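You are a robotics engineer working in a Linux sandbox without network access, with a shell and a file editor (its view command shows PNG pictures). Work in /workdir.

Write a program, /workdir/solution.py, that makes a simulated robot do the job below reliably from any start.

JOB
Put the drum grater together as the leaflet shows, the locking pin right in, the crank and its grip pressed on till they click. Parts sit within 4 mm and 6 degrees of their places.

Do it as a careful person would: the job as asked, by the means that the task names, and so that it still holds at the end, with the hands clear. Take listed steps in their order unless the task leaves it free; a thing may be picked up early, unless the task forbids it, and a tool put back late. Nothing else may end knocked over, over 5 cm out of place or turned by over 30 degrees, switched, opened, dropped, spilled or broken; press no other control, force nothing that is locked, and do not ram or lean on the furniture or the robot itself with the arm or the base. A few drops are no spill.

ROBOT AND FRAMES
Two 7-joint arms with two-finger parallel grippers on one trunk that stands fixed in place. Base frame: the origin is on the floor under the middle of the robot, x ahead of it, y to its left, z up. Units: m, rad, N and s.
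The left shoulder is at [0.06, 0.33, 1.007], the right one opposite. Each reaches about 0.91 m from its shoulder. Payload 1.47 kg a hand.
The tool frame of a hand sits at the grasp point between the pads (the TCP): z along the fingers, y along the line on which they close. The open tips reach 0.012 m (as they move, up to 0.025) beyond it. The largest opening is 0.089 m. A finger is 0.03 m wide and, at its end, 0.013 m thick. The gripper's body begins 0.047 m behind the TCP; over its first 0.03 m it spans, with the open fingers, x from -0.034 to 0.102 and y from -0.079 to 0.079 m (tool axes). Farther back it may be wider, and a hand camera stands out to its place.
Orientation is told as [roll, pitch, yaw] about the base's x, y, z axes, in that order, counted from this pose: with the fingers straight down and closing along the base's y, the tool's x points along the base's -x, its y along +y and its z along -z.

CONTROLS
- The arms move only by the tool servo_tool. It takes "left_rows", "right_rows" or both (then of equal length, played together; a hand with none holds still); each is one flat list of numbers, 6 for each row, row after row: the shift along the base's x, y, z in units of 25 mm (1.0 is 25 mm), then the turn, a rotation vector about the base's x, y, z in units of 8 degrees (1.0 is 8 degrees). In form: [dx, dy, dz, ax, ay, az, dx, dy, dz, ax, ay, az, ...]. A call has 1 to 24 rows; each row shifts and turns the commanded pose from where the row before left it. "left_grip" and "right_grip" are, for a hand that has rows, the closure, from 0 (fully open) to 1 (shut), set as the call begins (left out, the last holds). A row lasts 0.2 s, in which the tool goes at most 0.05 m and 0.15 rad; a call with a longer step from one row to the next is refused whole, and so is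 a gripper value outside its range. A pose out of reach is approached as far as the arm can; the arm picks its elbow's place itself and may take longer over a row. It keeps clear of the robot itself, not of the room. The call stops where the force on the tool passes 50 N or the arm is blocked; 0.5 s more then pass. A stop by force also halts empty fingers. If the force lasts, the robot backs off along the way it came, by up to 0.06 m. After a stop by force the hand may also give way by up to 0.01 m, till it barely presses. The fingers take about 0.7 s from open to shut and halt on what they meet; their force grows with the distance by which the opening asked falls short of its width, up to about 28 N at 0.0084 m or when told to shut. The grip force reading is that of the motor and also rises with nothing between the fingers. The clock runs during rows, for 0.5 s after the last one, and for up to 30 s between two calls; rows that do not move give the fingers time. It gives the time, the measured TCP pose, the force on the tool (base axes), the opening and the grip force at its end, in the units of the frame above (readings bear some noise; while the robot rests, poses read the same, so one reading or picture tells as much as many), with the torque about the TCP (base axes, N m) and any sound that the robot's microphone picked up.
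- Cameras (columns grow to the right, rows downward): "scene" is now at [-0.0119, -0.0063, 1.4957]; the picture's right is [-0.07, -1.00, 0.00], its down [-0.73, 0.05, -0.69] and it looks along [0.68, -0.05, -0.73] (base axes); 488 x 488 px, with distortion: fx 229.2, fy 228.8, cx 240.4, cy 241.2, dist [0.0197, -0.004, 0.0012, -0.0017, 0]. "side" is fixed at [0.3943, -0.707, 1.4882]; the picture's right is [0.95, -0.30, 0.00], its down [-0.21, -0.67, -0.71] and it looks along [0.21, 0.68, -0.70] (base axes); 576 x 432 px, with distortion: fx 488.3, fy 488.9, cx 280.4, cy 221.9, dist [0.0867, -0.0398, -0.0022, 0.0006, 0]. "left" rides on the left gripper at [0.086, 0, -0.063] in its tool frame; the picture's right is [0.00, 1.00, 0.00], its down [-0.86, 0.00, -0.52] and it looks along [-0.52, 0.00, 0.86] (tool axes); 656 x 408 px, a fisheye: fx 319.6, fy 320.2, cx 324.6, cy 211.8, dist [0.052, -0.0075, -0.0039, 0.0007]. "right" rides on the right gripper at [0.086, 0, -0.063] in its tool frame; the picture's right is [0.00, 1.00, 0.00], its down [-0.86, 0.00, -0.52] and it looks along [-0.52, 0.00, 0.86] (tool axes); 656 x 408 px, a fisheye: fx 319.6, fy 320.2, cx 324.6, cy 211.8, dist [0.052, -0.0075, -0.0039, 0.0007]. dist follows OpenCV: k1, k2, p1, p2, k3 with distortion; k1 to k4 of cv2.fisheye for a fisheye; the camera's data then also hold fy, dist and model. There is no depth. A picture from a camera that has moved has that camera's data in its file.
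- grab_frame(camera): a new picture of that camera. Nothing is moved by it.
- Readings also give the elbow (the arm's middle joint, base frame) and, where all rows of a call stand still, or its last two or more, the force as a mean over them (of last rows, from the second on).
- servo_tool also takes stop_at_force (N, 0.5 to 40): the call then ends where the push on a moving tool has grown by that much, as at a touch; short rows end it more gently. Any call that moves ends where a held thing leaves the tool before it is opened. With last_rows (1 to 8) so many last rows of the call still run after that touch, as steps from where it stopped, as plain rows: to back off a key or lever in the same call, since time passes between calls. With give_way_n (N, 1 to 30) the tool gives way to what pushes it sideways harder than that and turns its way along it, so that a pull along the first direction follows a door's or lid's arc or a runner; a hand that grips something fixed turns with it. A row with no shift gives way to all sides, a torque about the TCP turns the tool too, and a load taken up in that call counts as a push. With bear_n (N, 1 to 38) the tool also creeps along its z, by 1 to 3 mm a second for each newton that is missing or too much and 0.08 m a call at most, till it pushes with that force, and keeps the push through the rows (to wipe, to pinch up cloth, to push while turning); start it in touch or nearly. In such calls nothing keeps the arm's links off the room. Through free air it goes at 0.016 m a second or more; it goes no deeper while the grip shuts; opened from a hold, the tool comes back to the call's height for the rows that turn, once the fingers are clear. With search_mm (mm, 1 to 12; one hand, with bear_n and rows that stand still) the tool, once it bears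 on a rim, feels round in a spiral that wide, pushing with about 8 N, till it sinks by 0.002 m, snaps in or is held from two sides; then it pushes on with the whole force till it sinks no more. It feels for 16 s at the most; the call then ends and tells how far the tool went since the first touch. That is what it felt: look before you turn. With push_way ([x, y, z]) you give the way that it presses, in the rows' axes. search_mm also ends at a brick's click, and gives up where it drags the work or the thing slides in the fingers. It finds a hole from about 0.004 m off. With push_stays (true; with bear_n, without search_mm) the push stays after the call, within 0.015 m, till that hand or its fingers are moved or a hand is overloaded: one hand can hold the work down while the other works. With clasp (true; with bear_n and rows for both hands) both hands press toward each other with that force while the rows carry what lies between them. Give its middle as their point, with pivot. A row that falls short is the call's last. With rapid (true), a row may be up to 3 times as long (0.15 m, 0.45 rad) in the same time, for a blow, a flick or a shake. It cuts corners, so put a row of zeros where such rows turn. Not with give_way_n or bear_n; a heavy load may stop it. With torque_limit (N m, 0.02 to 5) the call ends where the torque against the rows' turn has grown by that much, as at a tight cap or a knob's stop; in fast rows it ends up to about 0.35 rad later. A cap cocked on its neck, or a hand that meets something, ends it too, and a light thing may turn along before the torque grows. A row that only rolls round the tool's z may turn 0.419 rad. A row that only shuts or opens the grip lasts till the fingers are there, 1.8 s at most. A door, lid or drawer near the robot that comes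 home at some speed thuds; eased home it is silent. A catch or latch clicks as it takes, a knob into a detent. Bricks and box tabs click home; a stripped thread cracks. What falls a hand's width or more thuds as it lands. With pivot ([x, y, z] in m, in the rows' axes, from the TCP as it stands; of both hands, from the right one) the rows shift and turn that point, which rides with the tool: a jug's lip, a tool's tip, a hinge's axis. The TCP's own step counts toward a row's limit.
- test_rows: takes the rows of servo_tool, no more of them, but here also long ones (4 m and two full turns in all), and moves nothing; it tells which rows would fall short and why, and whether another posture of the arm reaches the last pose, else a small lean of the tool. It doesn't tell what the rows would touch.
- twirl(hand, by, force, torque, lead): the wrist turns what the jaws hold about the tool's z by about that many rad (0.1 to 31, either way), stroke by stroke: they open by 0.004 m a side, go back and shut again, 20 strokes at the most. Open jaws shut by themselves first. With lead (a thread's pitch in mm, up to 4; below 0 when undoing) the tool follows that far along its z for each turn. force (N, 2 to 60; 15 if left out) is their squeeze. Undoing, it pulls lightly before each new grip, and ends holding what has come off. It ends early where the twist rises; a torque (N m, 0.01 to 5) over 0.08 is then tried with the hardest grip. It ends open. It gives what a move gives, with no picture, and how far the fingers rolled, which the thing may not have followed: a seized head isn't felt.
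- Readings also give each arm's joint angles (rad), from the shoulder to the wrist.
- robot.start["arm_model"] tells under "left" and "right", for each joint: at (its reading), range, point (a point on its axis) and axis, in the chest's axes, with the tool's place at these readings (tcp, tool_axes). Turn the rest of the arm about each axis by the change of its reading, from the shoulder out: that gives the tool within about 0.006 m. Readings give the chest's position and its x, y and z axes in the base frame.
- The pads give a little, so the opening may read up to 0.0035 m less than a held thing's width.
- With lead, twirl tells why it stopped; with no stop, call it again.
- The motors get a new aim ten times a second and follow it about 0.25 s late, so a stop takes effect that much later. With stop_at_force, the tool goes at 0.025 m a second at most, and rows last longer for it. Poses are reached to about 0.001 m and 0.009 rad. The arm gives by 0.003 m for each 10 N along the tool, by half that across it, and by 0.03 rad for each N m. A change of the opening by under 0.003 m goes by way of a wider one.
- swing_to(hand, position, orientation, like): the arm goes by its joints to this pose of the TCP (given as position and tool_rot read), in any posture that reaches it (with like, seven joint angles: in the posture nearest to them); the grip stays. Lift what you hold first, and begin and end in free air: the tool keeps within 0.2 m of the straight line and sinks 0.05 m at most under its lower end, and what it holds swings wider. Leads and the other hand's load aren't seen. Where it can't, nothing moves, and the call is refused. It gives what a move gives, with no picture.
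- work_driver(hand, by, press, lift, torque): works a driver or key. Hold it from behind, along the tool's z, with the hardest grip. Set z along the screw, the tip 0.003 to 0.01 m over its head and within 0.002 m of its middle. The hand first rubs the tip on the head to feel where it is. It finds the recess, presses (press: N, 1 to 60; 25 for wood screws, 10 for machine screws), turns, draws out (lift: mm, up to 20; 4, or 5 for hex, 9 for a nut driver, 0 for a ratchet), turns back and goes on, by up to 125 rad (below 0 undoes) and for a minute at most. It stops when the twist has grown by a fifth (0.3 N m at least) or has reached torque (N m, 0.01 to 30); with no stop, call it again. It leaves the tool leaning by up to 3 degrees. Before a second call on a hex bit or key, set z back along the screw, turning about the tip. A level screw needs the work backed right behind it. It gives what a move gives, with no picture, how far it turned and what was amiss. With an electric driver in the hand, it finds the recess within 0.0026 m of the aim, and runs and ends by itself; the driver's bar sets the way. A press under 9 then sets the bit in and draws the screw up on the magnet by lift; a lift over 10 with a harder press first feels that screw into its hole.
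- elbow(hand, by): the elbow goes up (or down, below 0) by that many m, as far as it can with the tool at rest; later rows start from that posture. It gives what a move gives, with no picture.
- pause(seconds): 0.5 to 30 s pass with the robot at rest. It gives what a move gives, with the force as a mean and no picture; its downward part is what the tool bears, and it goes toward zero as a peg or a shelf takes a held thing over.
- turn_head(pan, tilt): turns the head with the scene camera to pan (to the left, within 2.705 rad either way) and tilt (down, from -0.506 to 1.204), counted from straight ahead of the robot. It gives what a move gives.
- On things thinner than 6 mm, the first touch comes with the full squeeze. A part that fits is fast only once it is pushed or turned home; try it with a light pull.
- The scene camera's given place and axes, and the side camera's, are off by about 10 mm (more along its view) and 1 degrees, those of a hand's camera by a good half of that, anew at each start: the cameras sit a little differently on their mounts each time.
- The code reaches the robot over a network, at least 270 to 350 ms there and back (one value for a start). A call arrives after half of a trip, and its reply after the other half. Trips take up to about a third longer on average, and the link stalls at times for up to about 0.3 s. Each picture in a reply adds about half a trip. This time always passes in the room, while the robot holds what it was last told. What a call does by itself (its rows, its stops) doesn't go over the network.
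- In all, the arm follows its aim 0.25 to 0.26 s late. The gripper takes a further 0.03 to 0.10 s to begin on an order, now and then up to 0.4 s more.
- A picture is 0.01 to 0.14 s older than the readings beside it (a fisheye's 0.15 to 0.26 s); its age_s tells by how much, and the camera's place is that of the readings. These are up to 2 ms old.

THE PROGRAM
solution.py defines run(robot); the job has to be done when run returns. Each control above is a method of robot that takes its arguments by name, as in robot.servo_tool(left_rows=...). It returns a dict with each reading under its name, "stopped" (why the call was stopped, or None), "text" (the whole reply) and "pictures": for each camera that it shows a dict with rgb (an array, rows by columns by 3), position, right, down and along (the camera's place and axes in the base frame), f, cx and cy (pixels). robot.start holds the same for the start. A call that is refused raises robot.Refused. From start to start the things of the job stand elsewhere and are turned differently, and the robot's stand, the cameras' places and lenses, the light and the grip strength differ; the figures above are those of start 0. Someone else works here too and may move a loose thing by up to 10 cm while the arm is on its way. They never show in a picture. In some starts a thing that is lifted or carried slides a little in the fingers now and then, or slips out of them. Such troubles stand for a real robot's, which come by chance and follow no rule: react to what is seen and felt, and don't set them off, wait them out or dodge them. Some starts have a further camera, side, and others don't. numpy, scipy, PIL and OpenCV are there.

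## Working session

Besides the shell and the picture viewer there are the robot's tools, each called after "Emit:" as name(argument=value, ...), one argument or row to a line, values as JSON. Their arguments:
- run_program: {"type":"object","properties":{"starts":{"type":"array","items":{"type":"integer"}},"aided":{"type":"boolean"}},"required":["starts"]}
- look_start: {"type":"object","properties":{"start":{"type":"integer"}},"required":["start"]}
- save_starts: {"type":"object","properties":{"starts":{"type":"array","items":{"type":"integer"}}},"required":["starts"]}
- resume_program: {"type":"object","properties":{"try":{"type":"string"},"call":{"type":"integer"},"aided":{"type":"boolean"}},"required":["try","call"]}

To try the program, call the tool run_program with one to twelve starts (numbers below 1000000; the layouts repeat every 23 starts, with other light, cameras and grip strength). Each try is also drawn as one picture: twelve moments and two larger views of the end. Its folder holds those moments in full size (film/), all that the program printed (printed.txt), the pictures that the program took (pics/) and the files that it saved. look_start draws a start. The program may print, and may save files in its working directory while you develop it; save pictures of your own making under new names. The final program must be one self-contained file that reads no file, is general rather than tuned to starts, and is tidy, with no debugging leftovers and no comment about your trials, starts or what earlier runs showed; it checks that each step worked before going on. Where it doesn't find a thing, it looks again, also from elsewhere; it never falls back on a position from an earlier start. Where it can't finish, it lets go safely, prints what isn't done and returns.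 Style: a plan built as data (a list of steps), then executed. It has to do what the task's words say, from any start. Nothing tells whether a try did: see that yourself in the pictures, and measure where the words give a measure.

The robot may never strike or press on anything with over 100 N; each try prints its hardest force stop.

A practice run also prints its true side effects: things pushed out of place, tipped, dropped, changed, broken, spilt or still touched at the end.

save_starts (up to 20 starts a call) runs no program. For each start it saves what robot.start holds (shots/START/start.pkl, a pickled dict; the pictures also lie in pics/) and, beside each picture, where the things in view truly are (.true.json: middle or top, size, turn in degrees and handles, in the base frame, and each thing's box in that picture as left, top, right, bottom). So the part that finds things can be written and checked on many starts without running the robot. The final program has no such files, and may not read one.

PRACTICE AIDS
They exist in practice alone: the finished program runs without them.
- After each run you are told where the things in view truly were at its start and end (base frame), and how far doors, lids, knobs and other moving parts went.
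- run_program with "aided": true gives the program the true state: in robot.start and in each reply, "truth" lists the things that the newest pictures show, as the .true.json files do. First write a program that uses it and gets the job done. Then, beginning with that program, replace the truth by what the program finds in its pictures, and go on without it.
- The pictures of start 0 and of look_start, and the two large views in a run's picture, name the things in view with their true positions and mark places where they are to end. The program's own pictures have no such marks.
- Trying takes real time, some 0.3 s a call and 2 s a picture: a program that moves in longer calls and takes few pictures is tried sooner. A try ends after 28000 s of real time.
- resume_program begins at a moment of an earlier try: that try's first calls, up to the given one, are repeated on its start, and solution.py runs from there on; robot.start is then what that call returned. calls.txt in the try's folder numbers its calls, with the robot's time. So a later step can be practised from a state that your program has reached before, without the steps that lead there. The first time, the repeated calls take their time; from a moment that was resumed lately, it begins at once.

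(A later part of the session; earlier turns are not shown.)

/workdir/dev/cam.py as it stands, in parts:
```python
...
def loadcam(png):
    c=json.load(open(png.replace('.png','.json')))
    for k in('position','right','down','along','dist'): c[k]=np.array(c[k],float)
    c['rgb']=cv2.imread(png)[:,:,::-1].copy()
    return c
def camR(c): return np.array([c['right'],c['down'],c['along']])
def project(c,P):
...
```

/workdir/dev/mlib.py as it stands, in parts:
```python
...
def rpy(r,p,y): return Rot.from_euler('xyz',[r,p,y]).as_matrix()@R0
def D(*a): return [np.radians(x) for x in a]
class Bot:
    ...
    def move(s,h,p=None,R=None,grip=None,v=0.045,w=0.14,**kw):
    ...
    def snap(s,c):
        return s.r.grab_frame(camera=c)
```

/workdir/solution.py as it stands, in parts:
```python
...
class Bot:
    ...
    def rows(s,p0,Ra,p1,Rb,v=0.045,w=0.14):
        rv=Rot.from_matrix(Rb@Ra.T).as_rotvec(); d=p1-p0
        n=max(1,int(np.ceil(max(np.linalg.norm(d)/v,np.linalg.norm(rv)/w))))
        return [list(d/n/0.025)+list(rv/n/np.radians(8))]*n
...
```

View /workdir/runs/003_start0/film.png

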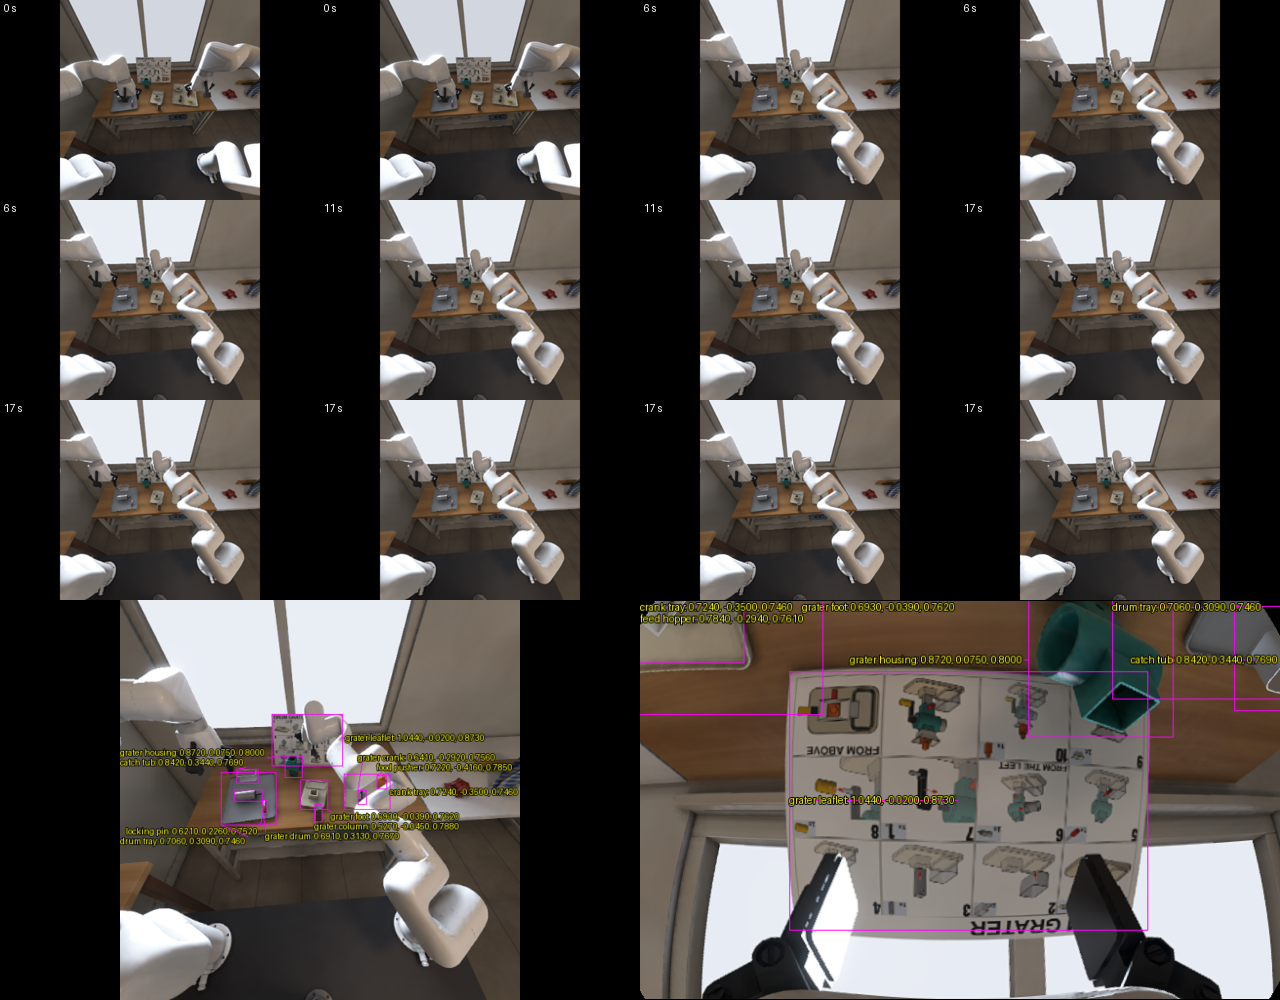

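```bash
cd /workdir; cat > dev/kin.py <<'E'
import numpy as np
from scipy.spatial.transform import Rotation as Rot
def skew(a): return np.array([[0,-a[2],a[1]],[a[2],0,-a[0]],[-a[1],a[0],0]])
class Arm:
    def __init__(s,start,h):
        m=start['arm_model'][h]; c=np.array(start['chest position']); A=np.array(start['chest axes']).T
        s.at=np.array(m['at']); s.lo,s.hi=np.array(m['range']).T
        s.pt=np.array(m['point'])@A.T+c; ax=np.array(m['axis'])@A.T; s.ax=ax/np.linalg.norm(ax,axis=1)[:,None]
        s.K=[skew(a) for a in s.ax]; s.K2=[k@k for k in s.K]
        s.tcp=A@np.array(m['tcp'])+c; s.Rt=Rot.from_matrix(A@np.array(m['tool_axes']).T).as_matrix()
    def fk(s,q):
        R=np.eye(3); t=np.zeros(3); P=np.zeros((7,3)); W=np.zeros((7,3))
        for i in range(7):
            P[i]=R@s.pt[i]+t; W[i]=R@s.ax[i]; d=q[i]-s.at[i]
            R=R@(np.eye(3)+np.sin(d)*s.K[i]+(1-np.cos(d))*s.K2[i]); t=P[i]-R@s.pt[i]
        return R@s.tcp+t,R@s.Rt,P,W
    def ik(s,p,R,q0,it=60,margin=0.03):
        q=np.array(q0,float)
        for _ in range(it):
            a,Ra,P,W=s.fk(q); e=np.r_[p-a,0.2*Rot.from_matrix(R@Ra.T).as_rotvec()]
            n=np.linalg.norm(e)
            if n<2e-4: break
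            J=np.r_[np.cross(W,a-P).T,0.2*W.T]
            if n>0.08: e*=0.08/n
            q=np.clip(q+J.T@np.linalg.solve(J@J.T+2e-4*np.eye(6),e),s.lo+margin,s.hi-margin)
        return q,n
E
python3 -c "
import sys,pickle; sys.path.insert(0,'dev')
from kin import *
np.set_printoptions(precision=4,suppress=True)
for k in range(23):
    st=pickle.load(open(f'shots/{k}/start.pkl','rb')); print(k,st['chest position'],st['left_position'],st['left_tool_rot'],st['right_position'],st['right_tool_rot'],st['head pan, tilt'], st['right_joint angles'])
for h in ('left','right'):
    a=Arm(st,h); print(a.fk(np.zeros(7)))
"; grep -h -o '"name": "grater leaflet"[^}]*' shots/*/pics/*.true.json | head; python3 - <<'E'
import json,glob
for s in range(23):
    d={}
    for f in glob.glob(f'/workdir/shots/{s}/pics/*.true.json'):
        for t in json.load(open(f))['things']: d[t['name']]=t
    print(s,[(n,t.get('centre')) for n,t in d.items() if not any(w in n for w in ('grater','tray','crank','tub','pin','hopper','pusher')) or 'leaflet' in n or 'napkin' in n])
E
```

```text
0 [0.0001, 0.0001, 1.0069] [0.4347, 0.1594, 1.0301] [0.0, 0.0, 0.0] [0.3816, -0.2621, 1.0921] [0.001, -0.002, 0.0] [-0.07, 0.815] [1.297, -0.761, -0.703, 2.124, -0.464, 1.637, -2.429]
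1 [-0.0001, -0.0001, 1.007] [0.4415, 0.1392, 1.011] [0.0, 0.0, 0.0] [0.3961, -0.2392, 1.0669] [0.0, 0.0, 0.002] [-0.038, 0.792] [1.328, -0.691, -0.754, 2.155, -0.452, 1.532, -2.423]
2 [-0.0001, -0.0001, 1.0071] [0.4603, 0.6558, 1.0658] [0.0, 0.0, 0.0] [0.4233, -0.187, 1.0343] [0.0, 0.0, 0.002] [-0.12, 0.92] [1.417, -0.497, -0.85, 2.138, -0.375, 1.363, -2.429]
3 [0.0, 0.0001, 1.0071] [0.448, 0.1155, 1.0296] [0.0, 0.0, 0.0] [0.4136, -0.2077, 1.0559] [0.0, 0.0, 0.0] [-0.134, 0.874] [1.391, -0.579, -0.81, 2.122, -0.412, 1.454, -2.421]
4 [-0.0001, 0.0001, 1.0071] [0.4493, 0.1106, 1.0479] [0.0, 0.0, 0.0] [0.5415, -0.3714, 1.0108] [0.0, -0.002, 0.002] [-0.246, 0.756] [-1.824, -0.469, 1.499, 1.869, 0.483, 1.337, 2.688]
5 [0.0001, -0.0002, 1.0071] [0.4447, 0.1279, 1.0574] [0.0, 0.0, 0.0] [0.4763, -0.241, 1.0148] [0.0, 0.0, 0.0] [-0.206, 0.874] [1.47, -0.428, -1.082, 2.072, -0.389, 1.302, -2.604]
6 [-0.0, 0.0001, 1.007] [0.4801, 0.2341, 1.0123] [0.0, -0.001, 0.002] [0.5014, -0.2589, 1.0157] [0.0, 0.0, 0.002] [-0.017, 0.867] [1.258, -0.208, -1.018, 2.011, -0.187, 1.246, -2.831]
7 [0.0001, -0.0001, 1.0072] [0.4529, 0.0953, 1.0327] [0.0, 0.0, 0.0] [0.4044, -0.2253, 1.0767] [0.0, 0.0, 0.002] [-0.11, 0.859] [1.36, -0.634, -0.766, 2.098, -0.424, 1.534, -2.426]
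8 [-0.0001, -0.0002, 1.007] [0.4434, 0.1337, 1.0293] [0.0, 0.0, 0.0] [0.4017, -0.2297, 1.0767] [0.0, 0.0, 0.002] [-0.103, 0.843] [1.351, -0.651, -0.761, 2.107, -0.431, 1.541, -2.426]
9 [0.0001, -0.0001, 1.0068] [0.4588, 0.1883, 1.0609] [0.0, 0.0, 0.0] [0.4314, -0.1677, 1.0689] [0.0, -0.002, 0.0] [0.007, 0.871] [1.475, -0.429, -0.862, 1.998, -0.325, 1.438, -2.438]
10 [0.0001, 0.0, 1.0069] [0.4546, 0.0879, 0.9902] [0.0, 0.0, 0.0] [0.4181, -0.3454, 1.0353] [0.0, 0.0, 0.0] [-0.169, 0.871] [1.091, -0.709, -0.845, 2.213, -0.511, 1.463, -2.698]
11 [-0.0001, 0.0, 1.0069] [0.4436, 0.2209, 0.9862] [0.0, 0.0, 0.002] [0.4323, -0.1656, 1.0115] [0.0, 0.0, 0.0] [-0.037, 0.878] [1.445, -0.401, -0.89, 2.149, -0.325, 1.271, -2.447]
12 [0.0001, 0.0, 1.007] [0.4422, 0.1363, 1.0085] [0.0, 0.0, 0.0] [0.4236, -0.2781, 1.0278] [0.0, 0.0, 0.0] [-0.152, 0.946] [1.496, -0.857, -0.958, 2.187, -0.667, 1.548, -2.375]
13 [0.0001, 0.0001, 1.007] [0.3952, 0.5494, 1.071] [0.0, 0.0, 0.0] [0.5667, -0.3174, 0.9969] [0.0, 0.0, 0.0] [-0.188, 0.942] [1.93, -0.702, -1.532, 1.784, -0.709, 1.433, -2.615]
14 [0.0002, 0.0002, 1.007] [0.4312, 0.1686, 1.0275] [0.0, 0.0, 0.0] [0.4299, -0.1719, 1.0624] [0.0, -0.001, 0.0] [-0.024, 0.848] [1.468, -0.447, -0.86, 2.026, -0.339, 1.426, -2.433]
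15 [0.0001, 0.0002, 1.0069] [0.4285, 0.1749, 1.001] [0.0, 0.0, 0.0] [0.4525, -0.6653, 1.0833] [0.0, 0.0, 0.0] [-0.038, 0.956] [-0.475, 0.138, -0.257, 1.545, 0.035, 1.463, 2.409]
16 [-0.0001, -0.0002, 1.0069] [0.4092, 0.2163, 1.0247] [0.0, 0.0, 0.0] [0.3655, -0.1406, 1.0778] [0.0, 0.0, 0.0] [0.096, 0.857] [1.051, -0.443, -0.389, 2.115, -0.166, 1.443, -2.424]
17 [-0.0, -0.0001, 1.007] [0.4098, 0.2147, 1.0477] [0.0, 0.0, 0.002] [0.4414, -0.1394, 1.0268] [0.0, 0.0, 0.0] [0.148, 0.901] [1.456, -0.293, -0.881, 2.051, -0.234, 1.286, -2.48]
18 [0.0001, 0.0, 1.0068] [0.4322, 0.1663, 1.0392] [0.0, 0.0, 0.0] [0.4154, -0.2042, 1.0284] [0.0, 0.0, 0.0] [-0.005, 0.784] [1.389, -0.567, -0.838, 2.189, -0.419, 1.374, -2.417]
19 [0.0, 0.0, 1.0069] [0.3891, 0.0432, 1.0913] [0.0, 0.0, 0.0] [0.3673, -0.2818, 1.0795] [0.0, 0.0, 0.0] [-0.124, 0.85] [1.246, -0.845, -0.684, 2.201, -0.494, 1.648, -2.433]
20 [0.0, 0.0, 1.0071] [0.4383, 0.1489, 1.0594] [0.0, 0.0, 0.0] [0.4037, -0.2258, 1.0845] [0.0, 0.0, 0.002] [-0.016, 0.833] [1.361, -0.632, -0.761, 2.075, -0.419, 1.555, -2.429]
21 [0.0, -0.0, 1.007] [0.4405, 0.1417, 1.0071] [0.0, 0.0, 0.0] [0.4353, -0.157, 1.0242] [0.0, 0.0, 0.0] [-0.049, 0.862] [1.45, -0.37, -0.881, 2.098, -0.293, 1.297, -2.457]
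22 [0.0002, 0.0001, 1.007] [0.4511, 0.1023, 0.9822] [0.0, 0.0, 0.0] [0.4562, -0.3346, 1.0023] [0.0, 0.0, 0.0] [-0.154, 0.695] [1.239, -0.606, -1.023, 2.187, -0.524, 1.337, -2.702]
(array([-0.0409,  0.3301,  1.8894]), array([[-1.    ,  0.0004, -0.    ],
       [-0.0004, -1.    , -0.0001],
       [-0.    , -0.0001,  1.    ]]), array([[ 0.0601,  0.3301,  1.007 ],
       [ 0.0601,  0.3301,  1.007 ],
       [ 0.0601,  0.3302,  1.3   ],
       [ 0.1126,  0.3302,  1.3   ],
       [ 0.0351,  0.3301,  1.6426],
       [ 0.0351,  0.3301,  1.6426],
       [-0.0409,  0.3301,  1.7396]]), array([[ 0.    ,  0.    , -1.    ],
       [-0.0004,  1.    ,  0.    ],
       [-0.    ,  0.    , -1.    ],
       [-0.0005,  1.    ,  0.    ],
       [-0.0001,  0.    , -1.    ],
       [-0.0005,  1.    ,  0.    ],
       [ 0.    ,  0.0001, -1.    ]]))
(array([-0.0406, -0.33  ,  1.8893]), array([[-1.    ,  0.0004,  0.0001],
       [-0.0004, -1.    , -0.    ],
       [ 0.0001, -0.    ,  1.    ]]), array([[ 0.0603, -0.3299,  1.007 ],
       [ 0.0603, -0.3299,  1.007 ],
       [ 0.0603, -0.3298,  1.3   ],
       [ 0.1129, -0.3298,  1.3   ],
       [ 0.0354, -0.3299,  1.6425],
       [ 0.0354, -0.3299,  1.6425],
       [-0.0406, -0.33  ,  1.7395]]), array([[ 0.    ,  0.    ,  1.    ],
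       [-0.0004,  1.    ,  0.    ],
       [ 0.0001, -0.    ,  1.    ],
       [-0.0004,  1.    ,  0.0001],
       [ 0.0001, -0.0001,  1.    ],
       [-0.0003,  1.    ,  0.0001],
       [ 0.0001, -0.    ,  1.    ]]))
0 []
1 []
2 []
3 []
4 []
5 []
6 []
7 []
8 []
9 []
10 []
11 []
12 []
13 [('processor work bowl', [0.1, 0.61, 0.961])]
14 []
15 [('red napkin', [0.666, -0.746, 0.762])]
16 []
17 []
18 []
19 []
20 []
21 []
22 []
```

View /workdir/pics/sides1.png

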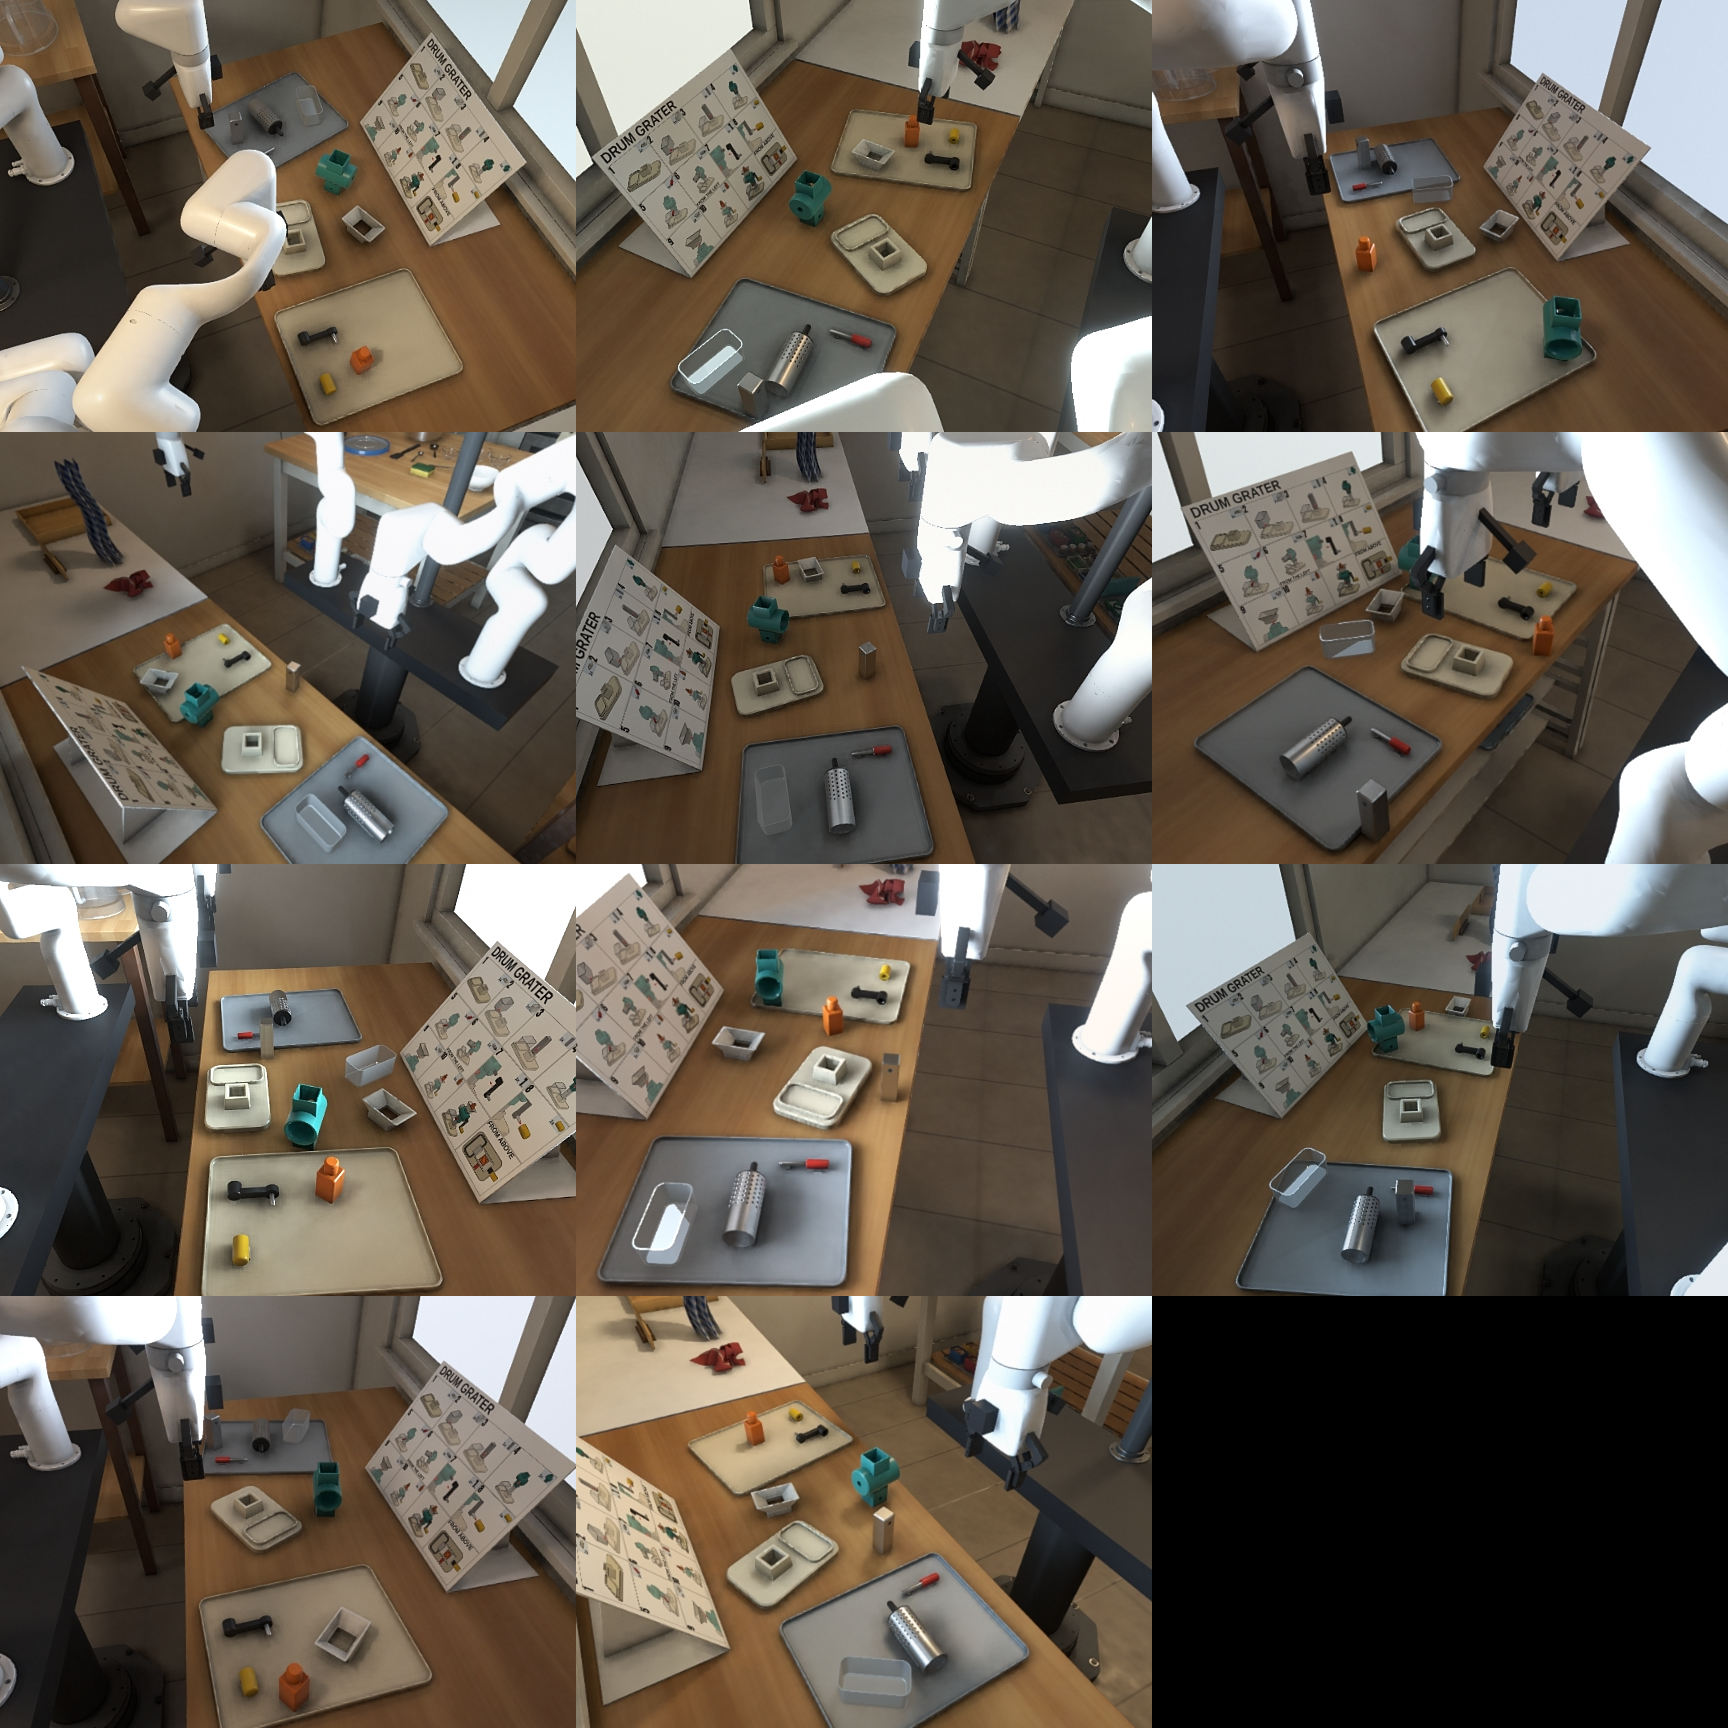

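```bash
cd /workdir; cat > dev/e1.py <<'E'
def run(robot):
    b=Bot(robot)
    R=rpy(*D(0,-45,0))
    r=b.move('left',[0.45,0.4,1.1])
    for cam in [(0.62,-0.08,0.97),(0.77,-0.2,0.99),(0.77,-0.08,0.99),(0.76,0.03,0.99),(0.74,0.04,0.9),(0.74,-0.07,0.9),(0.74,-0.2,0.9),(0.72,-0.2,0.84),(0.72,-0.08,0.84),(0.72,0.04,0.84)]:
        p=np.array(cam)-R@np.array([0.086,0,-0.063])
        b.move('right',p,R,stop_at_force=None) if 0 else b.move('right',p,R)
        r=b.snap('right')
    print([t for t in r['truth'] if 'leaf' in t['name']] if isinstance(r['truth'],list) else r['truth'])
E
cat dev/mlib.py dev/e1.py > solution.py
```

```text
(no output)
```

Emit:
run_program(
  starts=[11],
  aided=true,
)

```text
start 11: the program ran to its end; ended at 25 s after 21 calls; force stops 0; side effects: none; picture: runs/004_start11/film.png
truly, at the start (base frame, m): grater foot middle [0.5, -0.023, 0.762], turned -81.0 degrees; catch tub middle [0.677, 0.314, 0.769], turned -35.0 degrees; grater column middle [0.463, 0.363, 0.792], turned 161.0 degrees; grater housing middle [0.628, -0.358, 0.804], turned -145.0 degrees; locking pin middle [0.486, 0.187, 0.752], turned -97.0 degrees; grater drum middle [0.572, 0.258, 0.767], turned 3.0 degrees; feed hopper middle [0.703, -0.018, 0.757], turned -150.0 degrees; food pusher middle [0.667, -0.178, 0.781], turned 128.0 degrees; grater crank middle [0.5, -0.368, 0.756], turned -1.0 degrees; crank grip middle [0.477, -0.465, 0.756], turned 89.0 degrees; drum tray middle [0.587, 0.251, 0.746], turned -97.0 degrees; crank tray middle [0.593, -0.407, 0.746], turned -91.0 degrees
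truly, at the end (base frame, m): grater foot middle [0.5, -0.023, 0.762], turned -81.0 degrees; catch tub middle [0.677, 0.314, 0.769], turned -35.0 degrees; grater column middle [0.463, 0.363, 0.792], turned 161.0 degrees; grater housing middle [0.628, -0.358, 0.804], turned -145.0 degrees; locking pin middle [0.486, 0.187, 0.752], turned -97.0 degrees; grater drum middle [0.572, 0.258, 0.767], turned 3.0 degrees; feed hopper middle [0.703, -0.018, 0.757], turned -150.0 degrees; food pusher middle [0.667, -0.178, 0.781], turned 128.0 degrees; grater crank middle [0.5, -0.368, 0.756], turned -1.0 degrees; crank grip middle [0.477, -0.465, 0.756], turned 89.0 degrees; grater leaflet middle [0.925, -0.063, 0.873], turned -84.0 degrees; drum tray middle [0.587, 0.251, 0.746], turned -97.0 degrees
left at [0.4489 0.4002 1.1008] err [-0.0011  0.0002  0.0008] 0.24 q [1.21, -0.668, -0.963, 1.908, -0.532, 1.642, -2.822] F [0.0, 0.6, -0.4] w 0.0886 t 1.8
right at [ 0.7265 -0.0807  0.9869] err [ 0.0011 -0.0007  0.0006] 0.09 q [1.101, 0.576, -0.815, 1.763, 0.18, 0.244, -2.772] F [-0.1, -1.0, 0.7] w 0.0891 t 4.2
right at [ 0.8729 -0.1994  1.0057] err [-0.0025  0.0006 -0.0006] 0.17 q [0.312, 0.82, -0.222, 1.107, 0.007, 0.456, -2.923] F [0.5, 1.2, 0.2] w 0.0891 t 6.8
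right at [ 0.8768 -0.0792  1.007 ] err [0.0014 0.0008 0.0007] 0.18 q [0.433, 1.091, -0.271, 0.616, -0.061, 0.71, -2.714] F [0.0, -0.8, 0.3] w 0.0891 t 9.1
right at [ 0.8746 -0.0628  1.007 ] err [ 0.0092 -0.0928  0.0007] 0.19 q [0.436, 1.169, -0.274, 0.468, -0.065, 0.785, -2.691] F [-0.7, -0.3, -0.2] w 0.0891 t 10.7
right at [0.8463 0.0224 0.9307] err [ 0.0009 -0.0176  0.0144] 0.29 q [0.553, 1.323, -0.335, 0.389, -0.117, 0.763, -2.494] F [0.2, -0.3, 0.3] w 0.0891 t 13.0
right at [ 0.8468 -0.0687  0.9168] err [0.0014 0.0013 0.0005] 0.29 q [0.586, 0.981, -0.396, 1.112, -0.019, 0.358, -2.641] F [-0.2, -0.2, -0.2] w 0.0891 t 15.9
right at [ 0.845  -0.1943  0.9172] err [-0.0004  0.0057  0.0009] 0.72 q [0.297, 0.801, -0.169, 1.386, -0.159, 0.194, -2.78] F [0.7, 1.7, 0.4] w 0.0891 t 18.0
right at [ 0.8249 -0.2054  0.8566] err [-0.0005 -0.0054  0.0003] 0.62 q [0.344, 0.841, -0.244, 1.52, -0.187, 0.026, -2.691] F [0.5, -0.4, -1.0] w 0.0891 t 19.9
right at [ 0.8247 -0.0795  0.8533] err [-0.0007  0.0005 -0.003 ] 0.42 q [0.578, 0.974, -0.363, 1.297, -0.195, 0.187, -2.487] F [-0.7, 0.3, -0.4] w 0.0891 t 22.0
right at [0.8267 0.0384 0.857 ] err [ 0.0013 -0.0016  0.0007] 0.35 q [0.674, 1.243, -0.419, 0.775, -0.134, 0.499, -2.375] F [-0.1, 0.2, -0.2] w 0.0891 t 24.1
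[{'name': 'grater leaflet', 'centre': [0.925, -0.063, 0.873], 'size': [0.42, 0.193, 0.265], 'yaw': -84.0, 'tilt': 0, 'foot_top_z': [0.74, 1.005]}]
```

```bash
cd /workdir; cat > dev/rect.py <<'E'
import sys,glob; sys.path.insert(0,'dev')
from cam import *
fs=sorted(glob.glob('runs/004_start11/pics/0*_right.png'))[1:]
def pin(c,f=640,W=1100,H=800,up=-0.1):
    u,v=np.meshgrid(np.arange(W)-W/2,np.arange(H)-H/2)
    d=np.stack([-u/f,-v/f+up,np.ones_like(u)],-1)@camR(c)
    m=project(c,c['position']+d).astype(np.float32)
    return cv2.remap(c['rgb'],m[...,0],m[...,1],cv2.INTER_CUBIC)
for i,f in enumerate(fs):
    im=pin(loadcam(f)); im=np.clip(im*1.5,0,255).astype(np.uint8)
    cv2.imwrite(f'pics/leaf{i}.png',im[:,:,::-1])
E
python3 dev/rect.py; ls pics
```

```text
leaf0.png
leaf1.png
leaf2.png
leaf3.png
leaf4.png
leaf5.png
leaf6.png
leaf7.png
leaf8.png
leaf9.png
sides0.png
sides1.png
```

View /workdir/pics/leaf2.png

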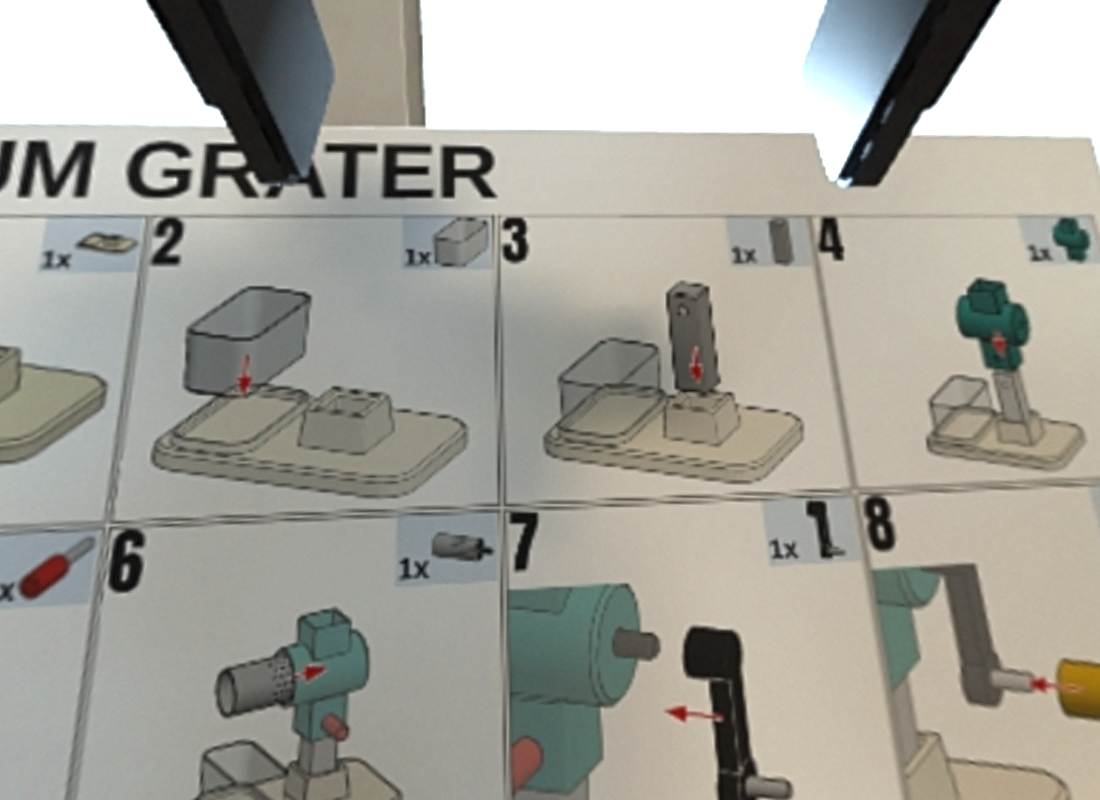

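View /workdir/pics/leaf5.png

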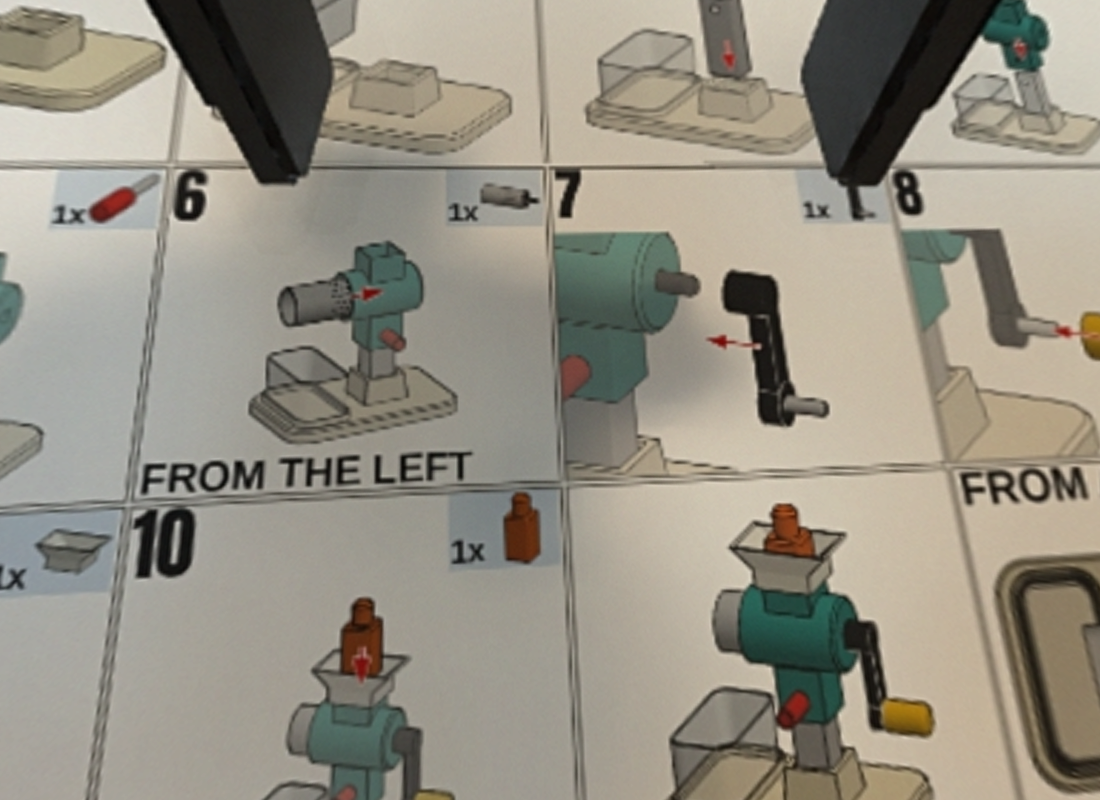

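View /workdir/pics/leaf4.png

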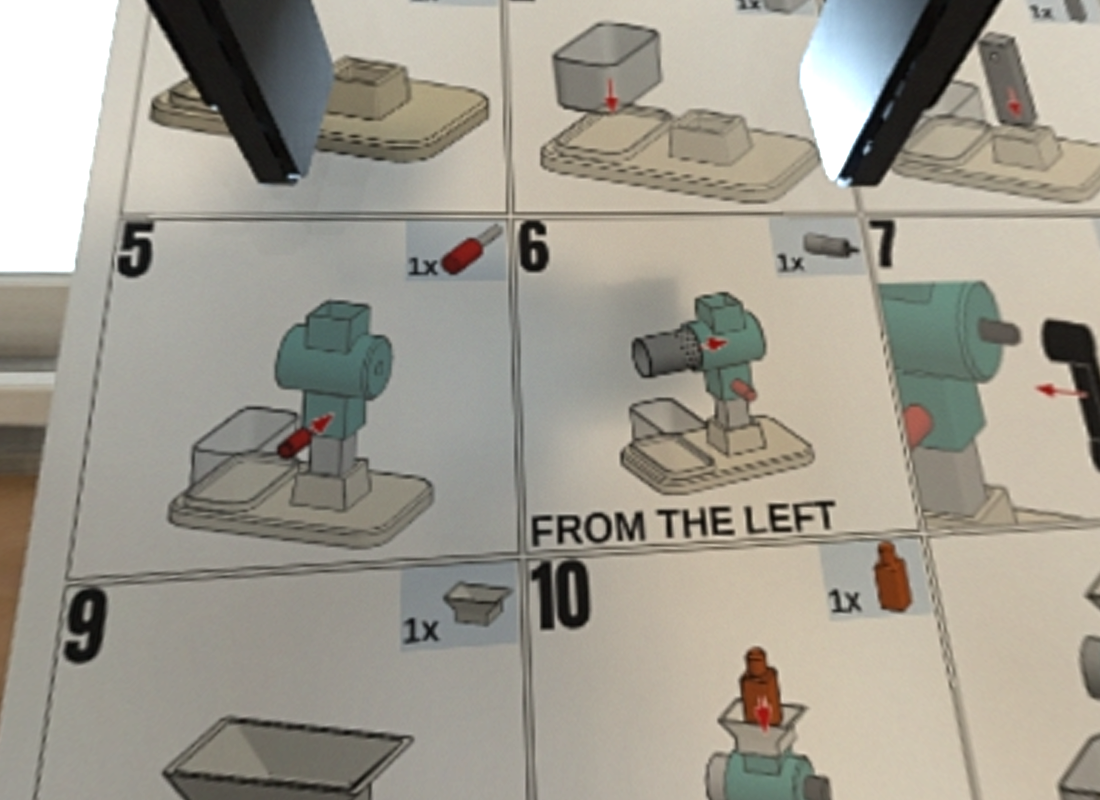

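View /workdir/pics/leaf7.png

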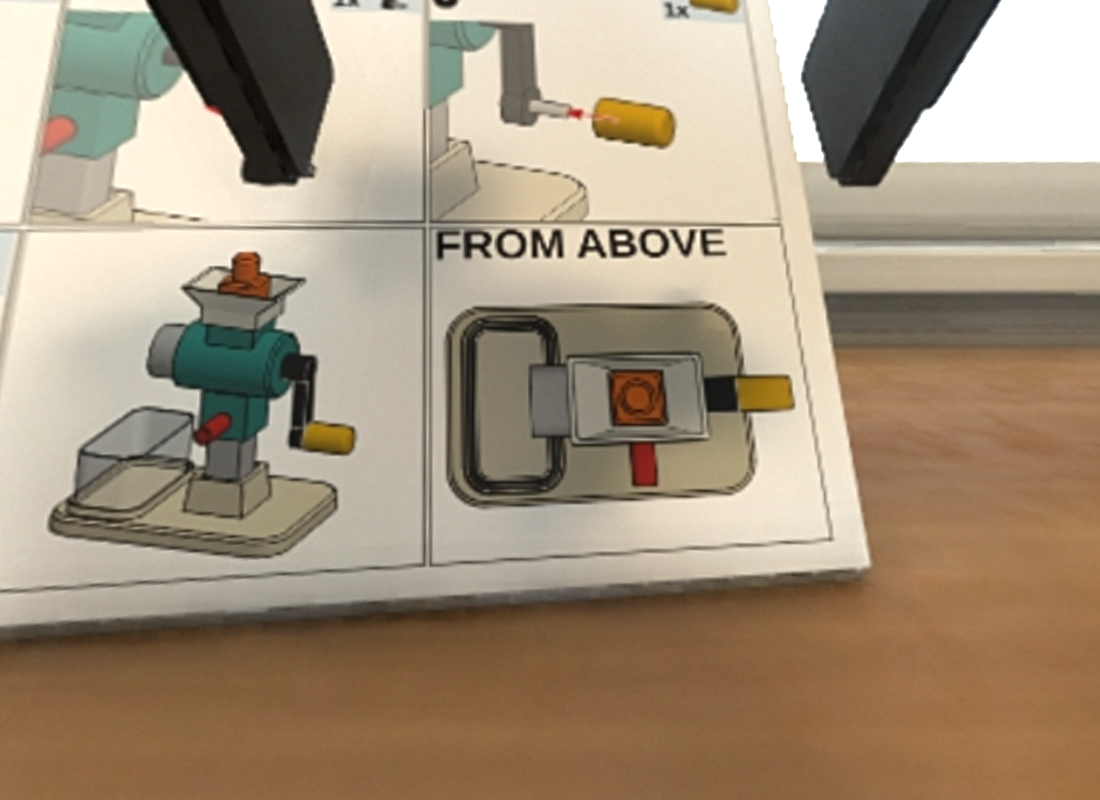

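View /workdir/pics/leaf1.png

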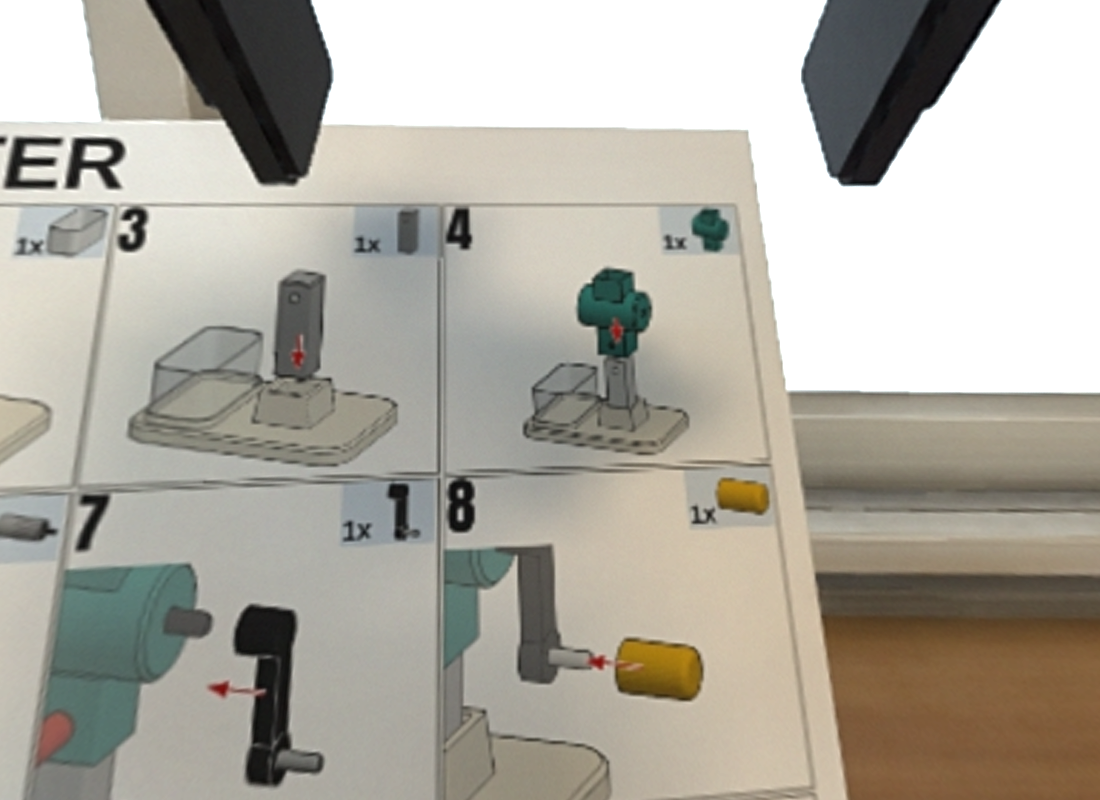

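View /workdir/pics/leaf9.png

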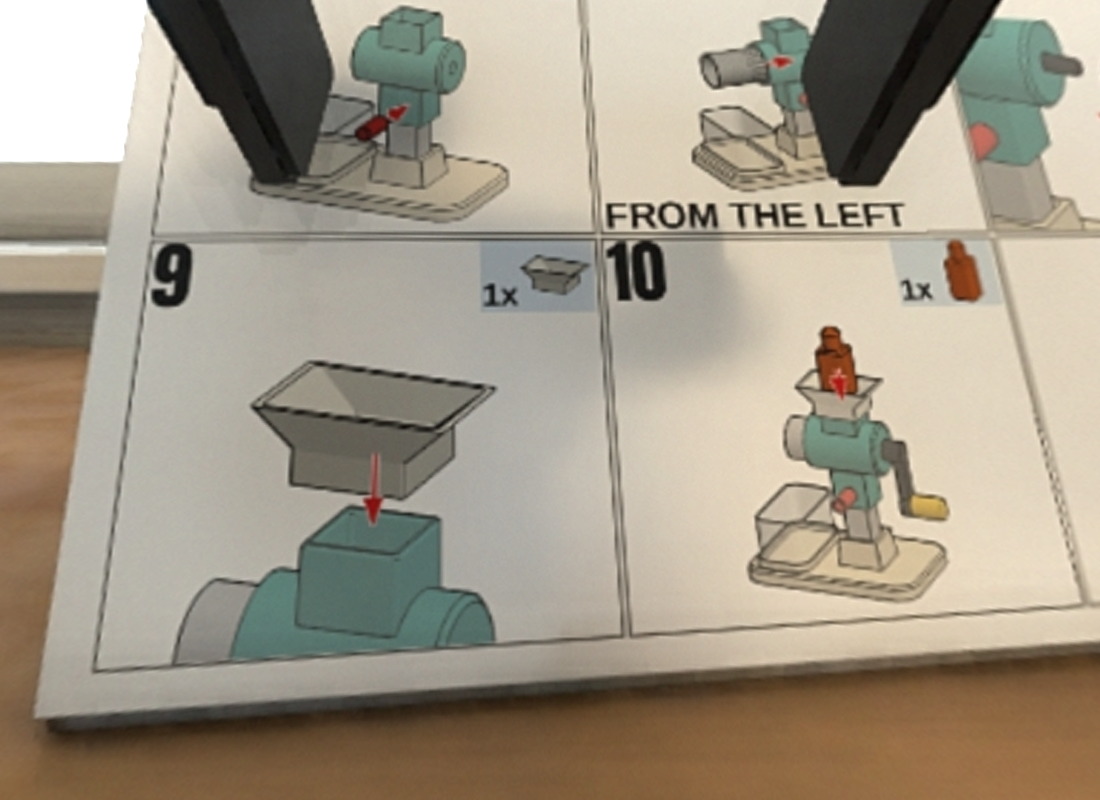

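```bash
cd /workdir; cat > dev/mlib.py <<'E'
import pickle
R0=np.diag([-1.,1.,-1.])
def rpy(r,p,y): return Rot.from_euler('xyz',[r,p,y]).as_matrix()@R0
def D(*a): return [np.radians(x) for x in a]
def rv(v): return Rot.from_rotvec(v).as_matrix()
def Rx(a): return rv([np.radians(a),0,0])
def Ry(a): return rv([0,np.radians(a),0])
def Rz(a): return rv([0,0,np.radians(a)])
def path(p0,Ra,p1,Rb,lap=0,v=0.045,w=0.14):
    c=np.cross(Ra[:,2],Rb[:,2]); n=np.linalg.norm(c); t=c/max(n,1e-9)*np.arctan2(n,Ra[:,2]@Rb[:,2])
    M=(rv(t)@Ra).T@Rb; phi=np.arctan2(M[1,0],M[0,0]); phi-=lap*2*np.pi*np.sign(phi)
    k=max(1,int(np.ceil(max(np.linalg.norm(p1-p0)/v,np.hypot(np.linalg.norm(t),phi)/w))))
    return [(p0+(p1-p0)*s,rv(t*s)@Ra@rv([0,0,phi*s])) for s in np.arange(1,k+1)/k]
class Bot:
    def __init__(s,robot):
        s.r=robot; s.last=robot.start; s.arm={h:Arm(robot.start,h) for h in('left','right')} if 'arm_model' in robot.start else None
        s.log=[]
    def pose(s,h):
        return np.array(s.last[h+'_position']), rpy(*s.last[h+'_tool_rot'])
    def q(s,h): return np.array(s.last[h+'_joint angles'])
    def cost(s,h,ps):
        if s.arm is None: return 0
        q=s.q(h); c=0
        for p,R in ps[::2]+ps[-1:]:
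            q1,e=s.arm[h].ik(p,R,q,15); c+=np.abs(q1-q)[:6].sum()+100*e; q=q1
        return c
    def follow(s,h,ps,grip=None,**kw):
        p0,Ra=s.pose(h); rows=[]
        for p,R in ps:
            rows.append(list((p-p0)/0.025)+list(Rot.from_matrix(R@Ra.T).as_rotvec()/np.radians(8))); p0,Ra=p,R
        while rows:
            a={h+'_rows':[float(x) for r in rows[:24] for x in r]}; rows=rows[24:]
            if grip is not None: a[h+'_grip']=grip
            s.last=s.r.servo_tool(**a,**kw)
            if s.last['stopped']: print('stopped',s.last['stopped']); break
    def move(s,h,p=None,R=None,grip=None,v=0.045,w=0.14,quiet=False,**kw):
        p0,Ra=s.pose(h); p=p0 if p is None else np.array(p,float); R=Ra if R is None else R
        a=path(p0,Ra,p,R,0,v,w)
        if Rot.from_matrix(R@Ra.T).magnitude()>0.3:
            b=path(p0,Ra,p,R,1,v,w)
            if s.cost(h,b)+0.5<s.cost(h,a): a=b
        s.follow(h,a,grip,**kw)
        p1,R1=s.pose(h)
        if not quiet: print(h,'at',p1,'err',np.round((p1-p)*1000,1),np.round(np.degrees(Rot.from_matrix(R1@R.T).magnitude()),2),'q',np.round(s.q(h),2),'F',s.last[h+'_ft_force'],'w',s.last[h+'_grip_width'],'t',s.last['time'])
        return s.last
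    def snap(s,c,tag=''):
        r=s.r.grab_frame(camera=c); s.last=r
        s.log.append(dict(tag=tag,cam=c,pic=r['pictures'][c],truth=r.get('truth'),pose={h:s.pose(h) for h in('left','right')},w={h:r[h+'_grip_width'] for h in('left','right')},q={h:s.q(h) for h in('left','right')}))
        return r
    def save(s): pickle.dump(s.log,open('log.pkl','wb'))
def truth(r):
    return {t['name']:t for t in r['truth']}
E
cat > dev/e2.py <<'E'
def run(robot):
    b=Bot(robot); T=truth(robot.start)
    park={'left':[0.35,0.5,1.1],'right':[0.35,-0.5,1.1]}
    for h,names in (('left',['grater foot','locking pin','grater drum','grater column','catch tub']),('right',['grater crank','crank grip','grater housing','food pusher','feed hopper'])):
        o='left' if h=='right' else 'right'
        b.move(o,park[o])
        for n in names:
            t=T[n]; c=np.array(t['centre']); top=t['foot_top_z'][1]
            views=[(0,0),(60,0),(120,0),(180,0),(240,0),(300,0),(180,-30)] if n not in('grater housing','grater column') else [(t['yaw']+a,tl) for a,tl in((0,0),(90,0),(180,0),(270,0),(0,40),(90,40),(180,40),(270,40),(45,25))]
            for yaw,tilt in views:
                R=Rz(yaw)@Ry(-tilt)@R0
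                d=0.06 if n!='grater foot' else 0.09
                tgt=np.r_[c[:2],top if tilt<=0 else top-0.03]
                p=tgt-R[:,2]*(d+(0.03 if tilt>0 else 0))
                cur,_=b.pose(h)
                b.move(h,np.r_[cur[:2],0.96],quiet=True)
                b.move(h,np.r_[p[:2],0.96],R,quiet=True)
                b.move(h,p,R)
                b.snap(h,n)
        cur,_=b.pose(h); b.move(h,np.r_[cur[:2],1.0])
    b.save()
E
cat dev/kin.py dev/mlib.py dev/e2.py > solution.py
```

```text
(no output)
```

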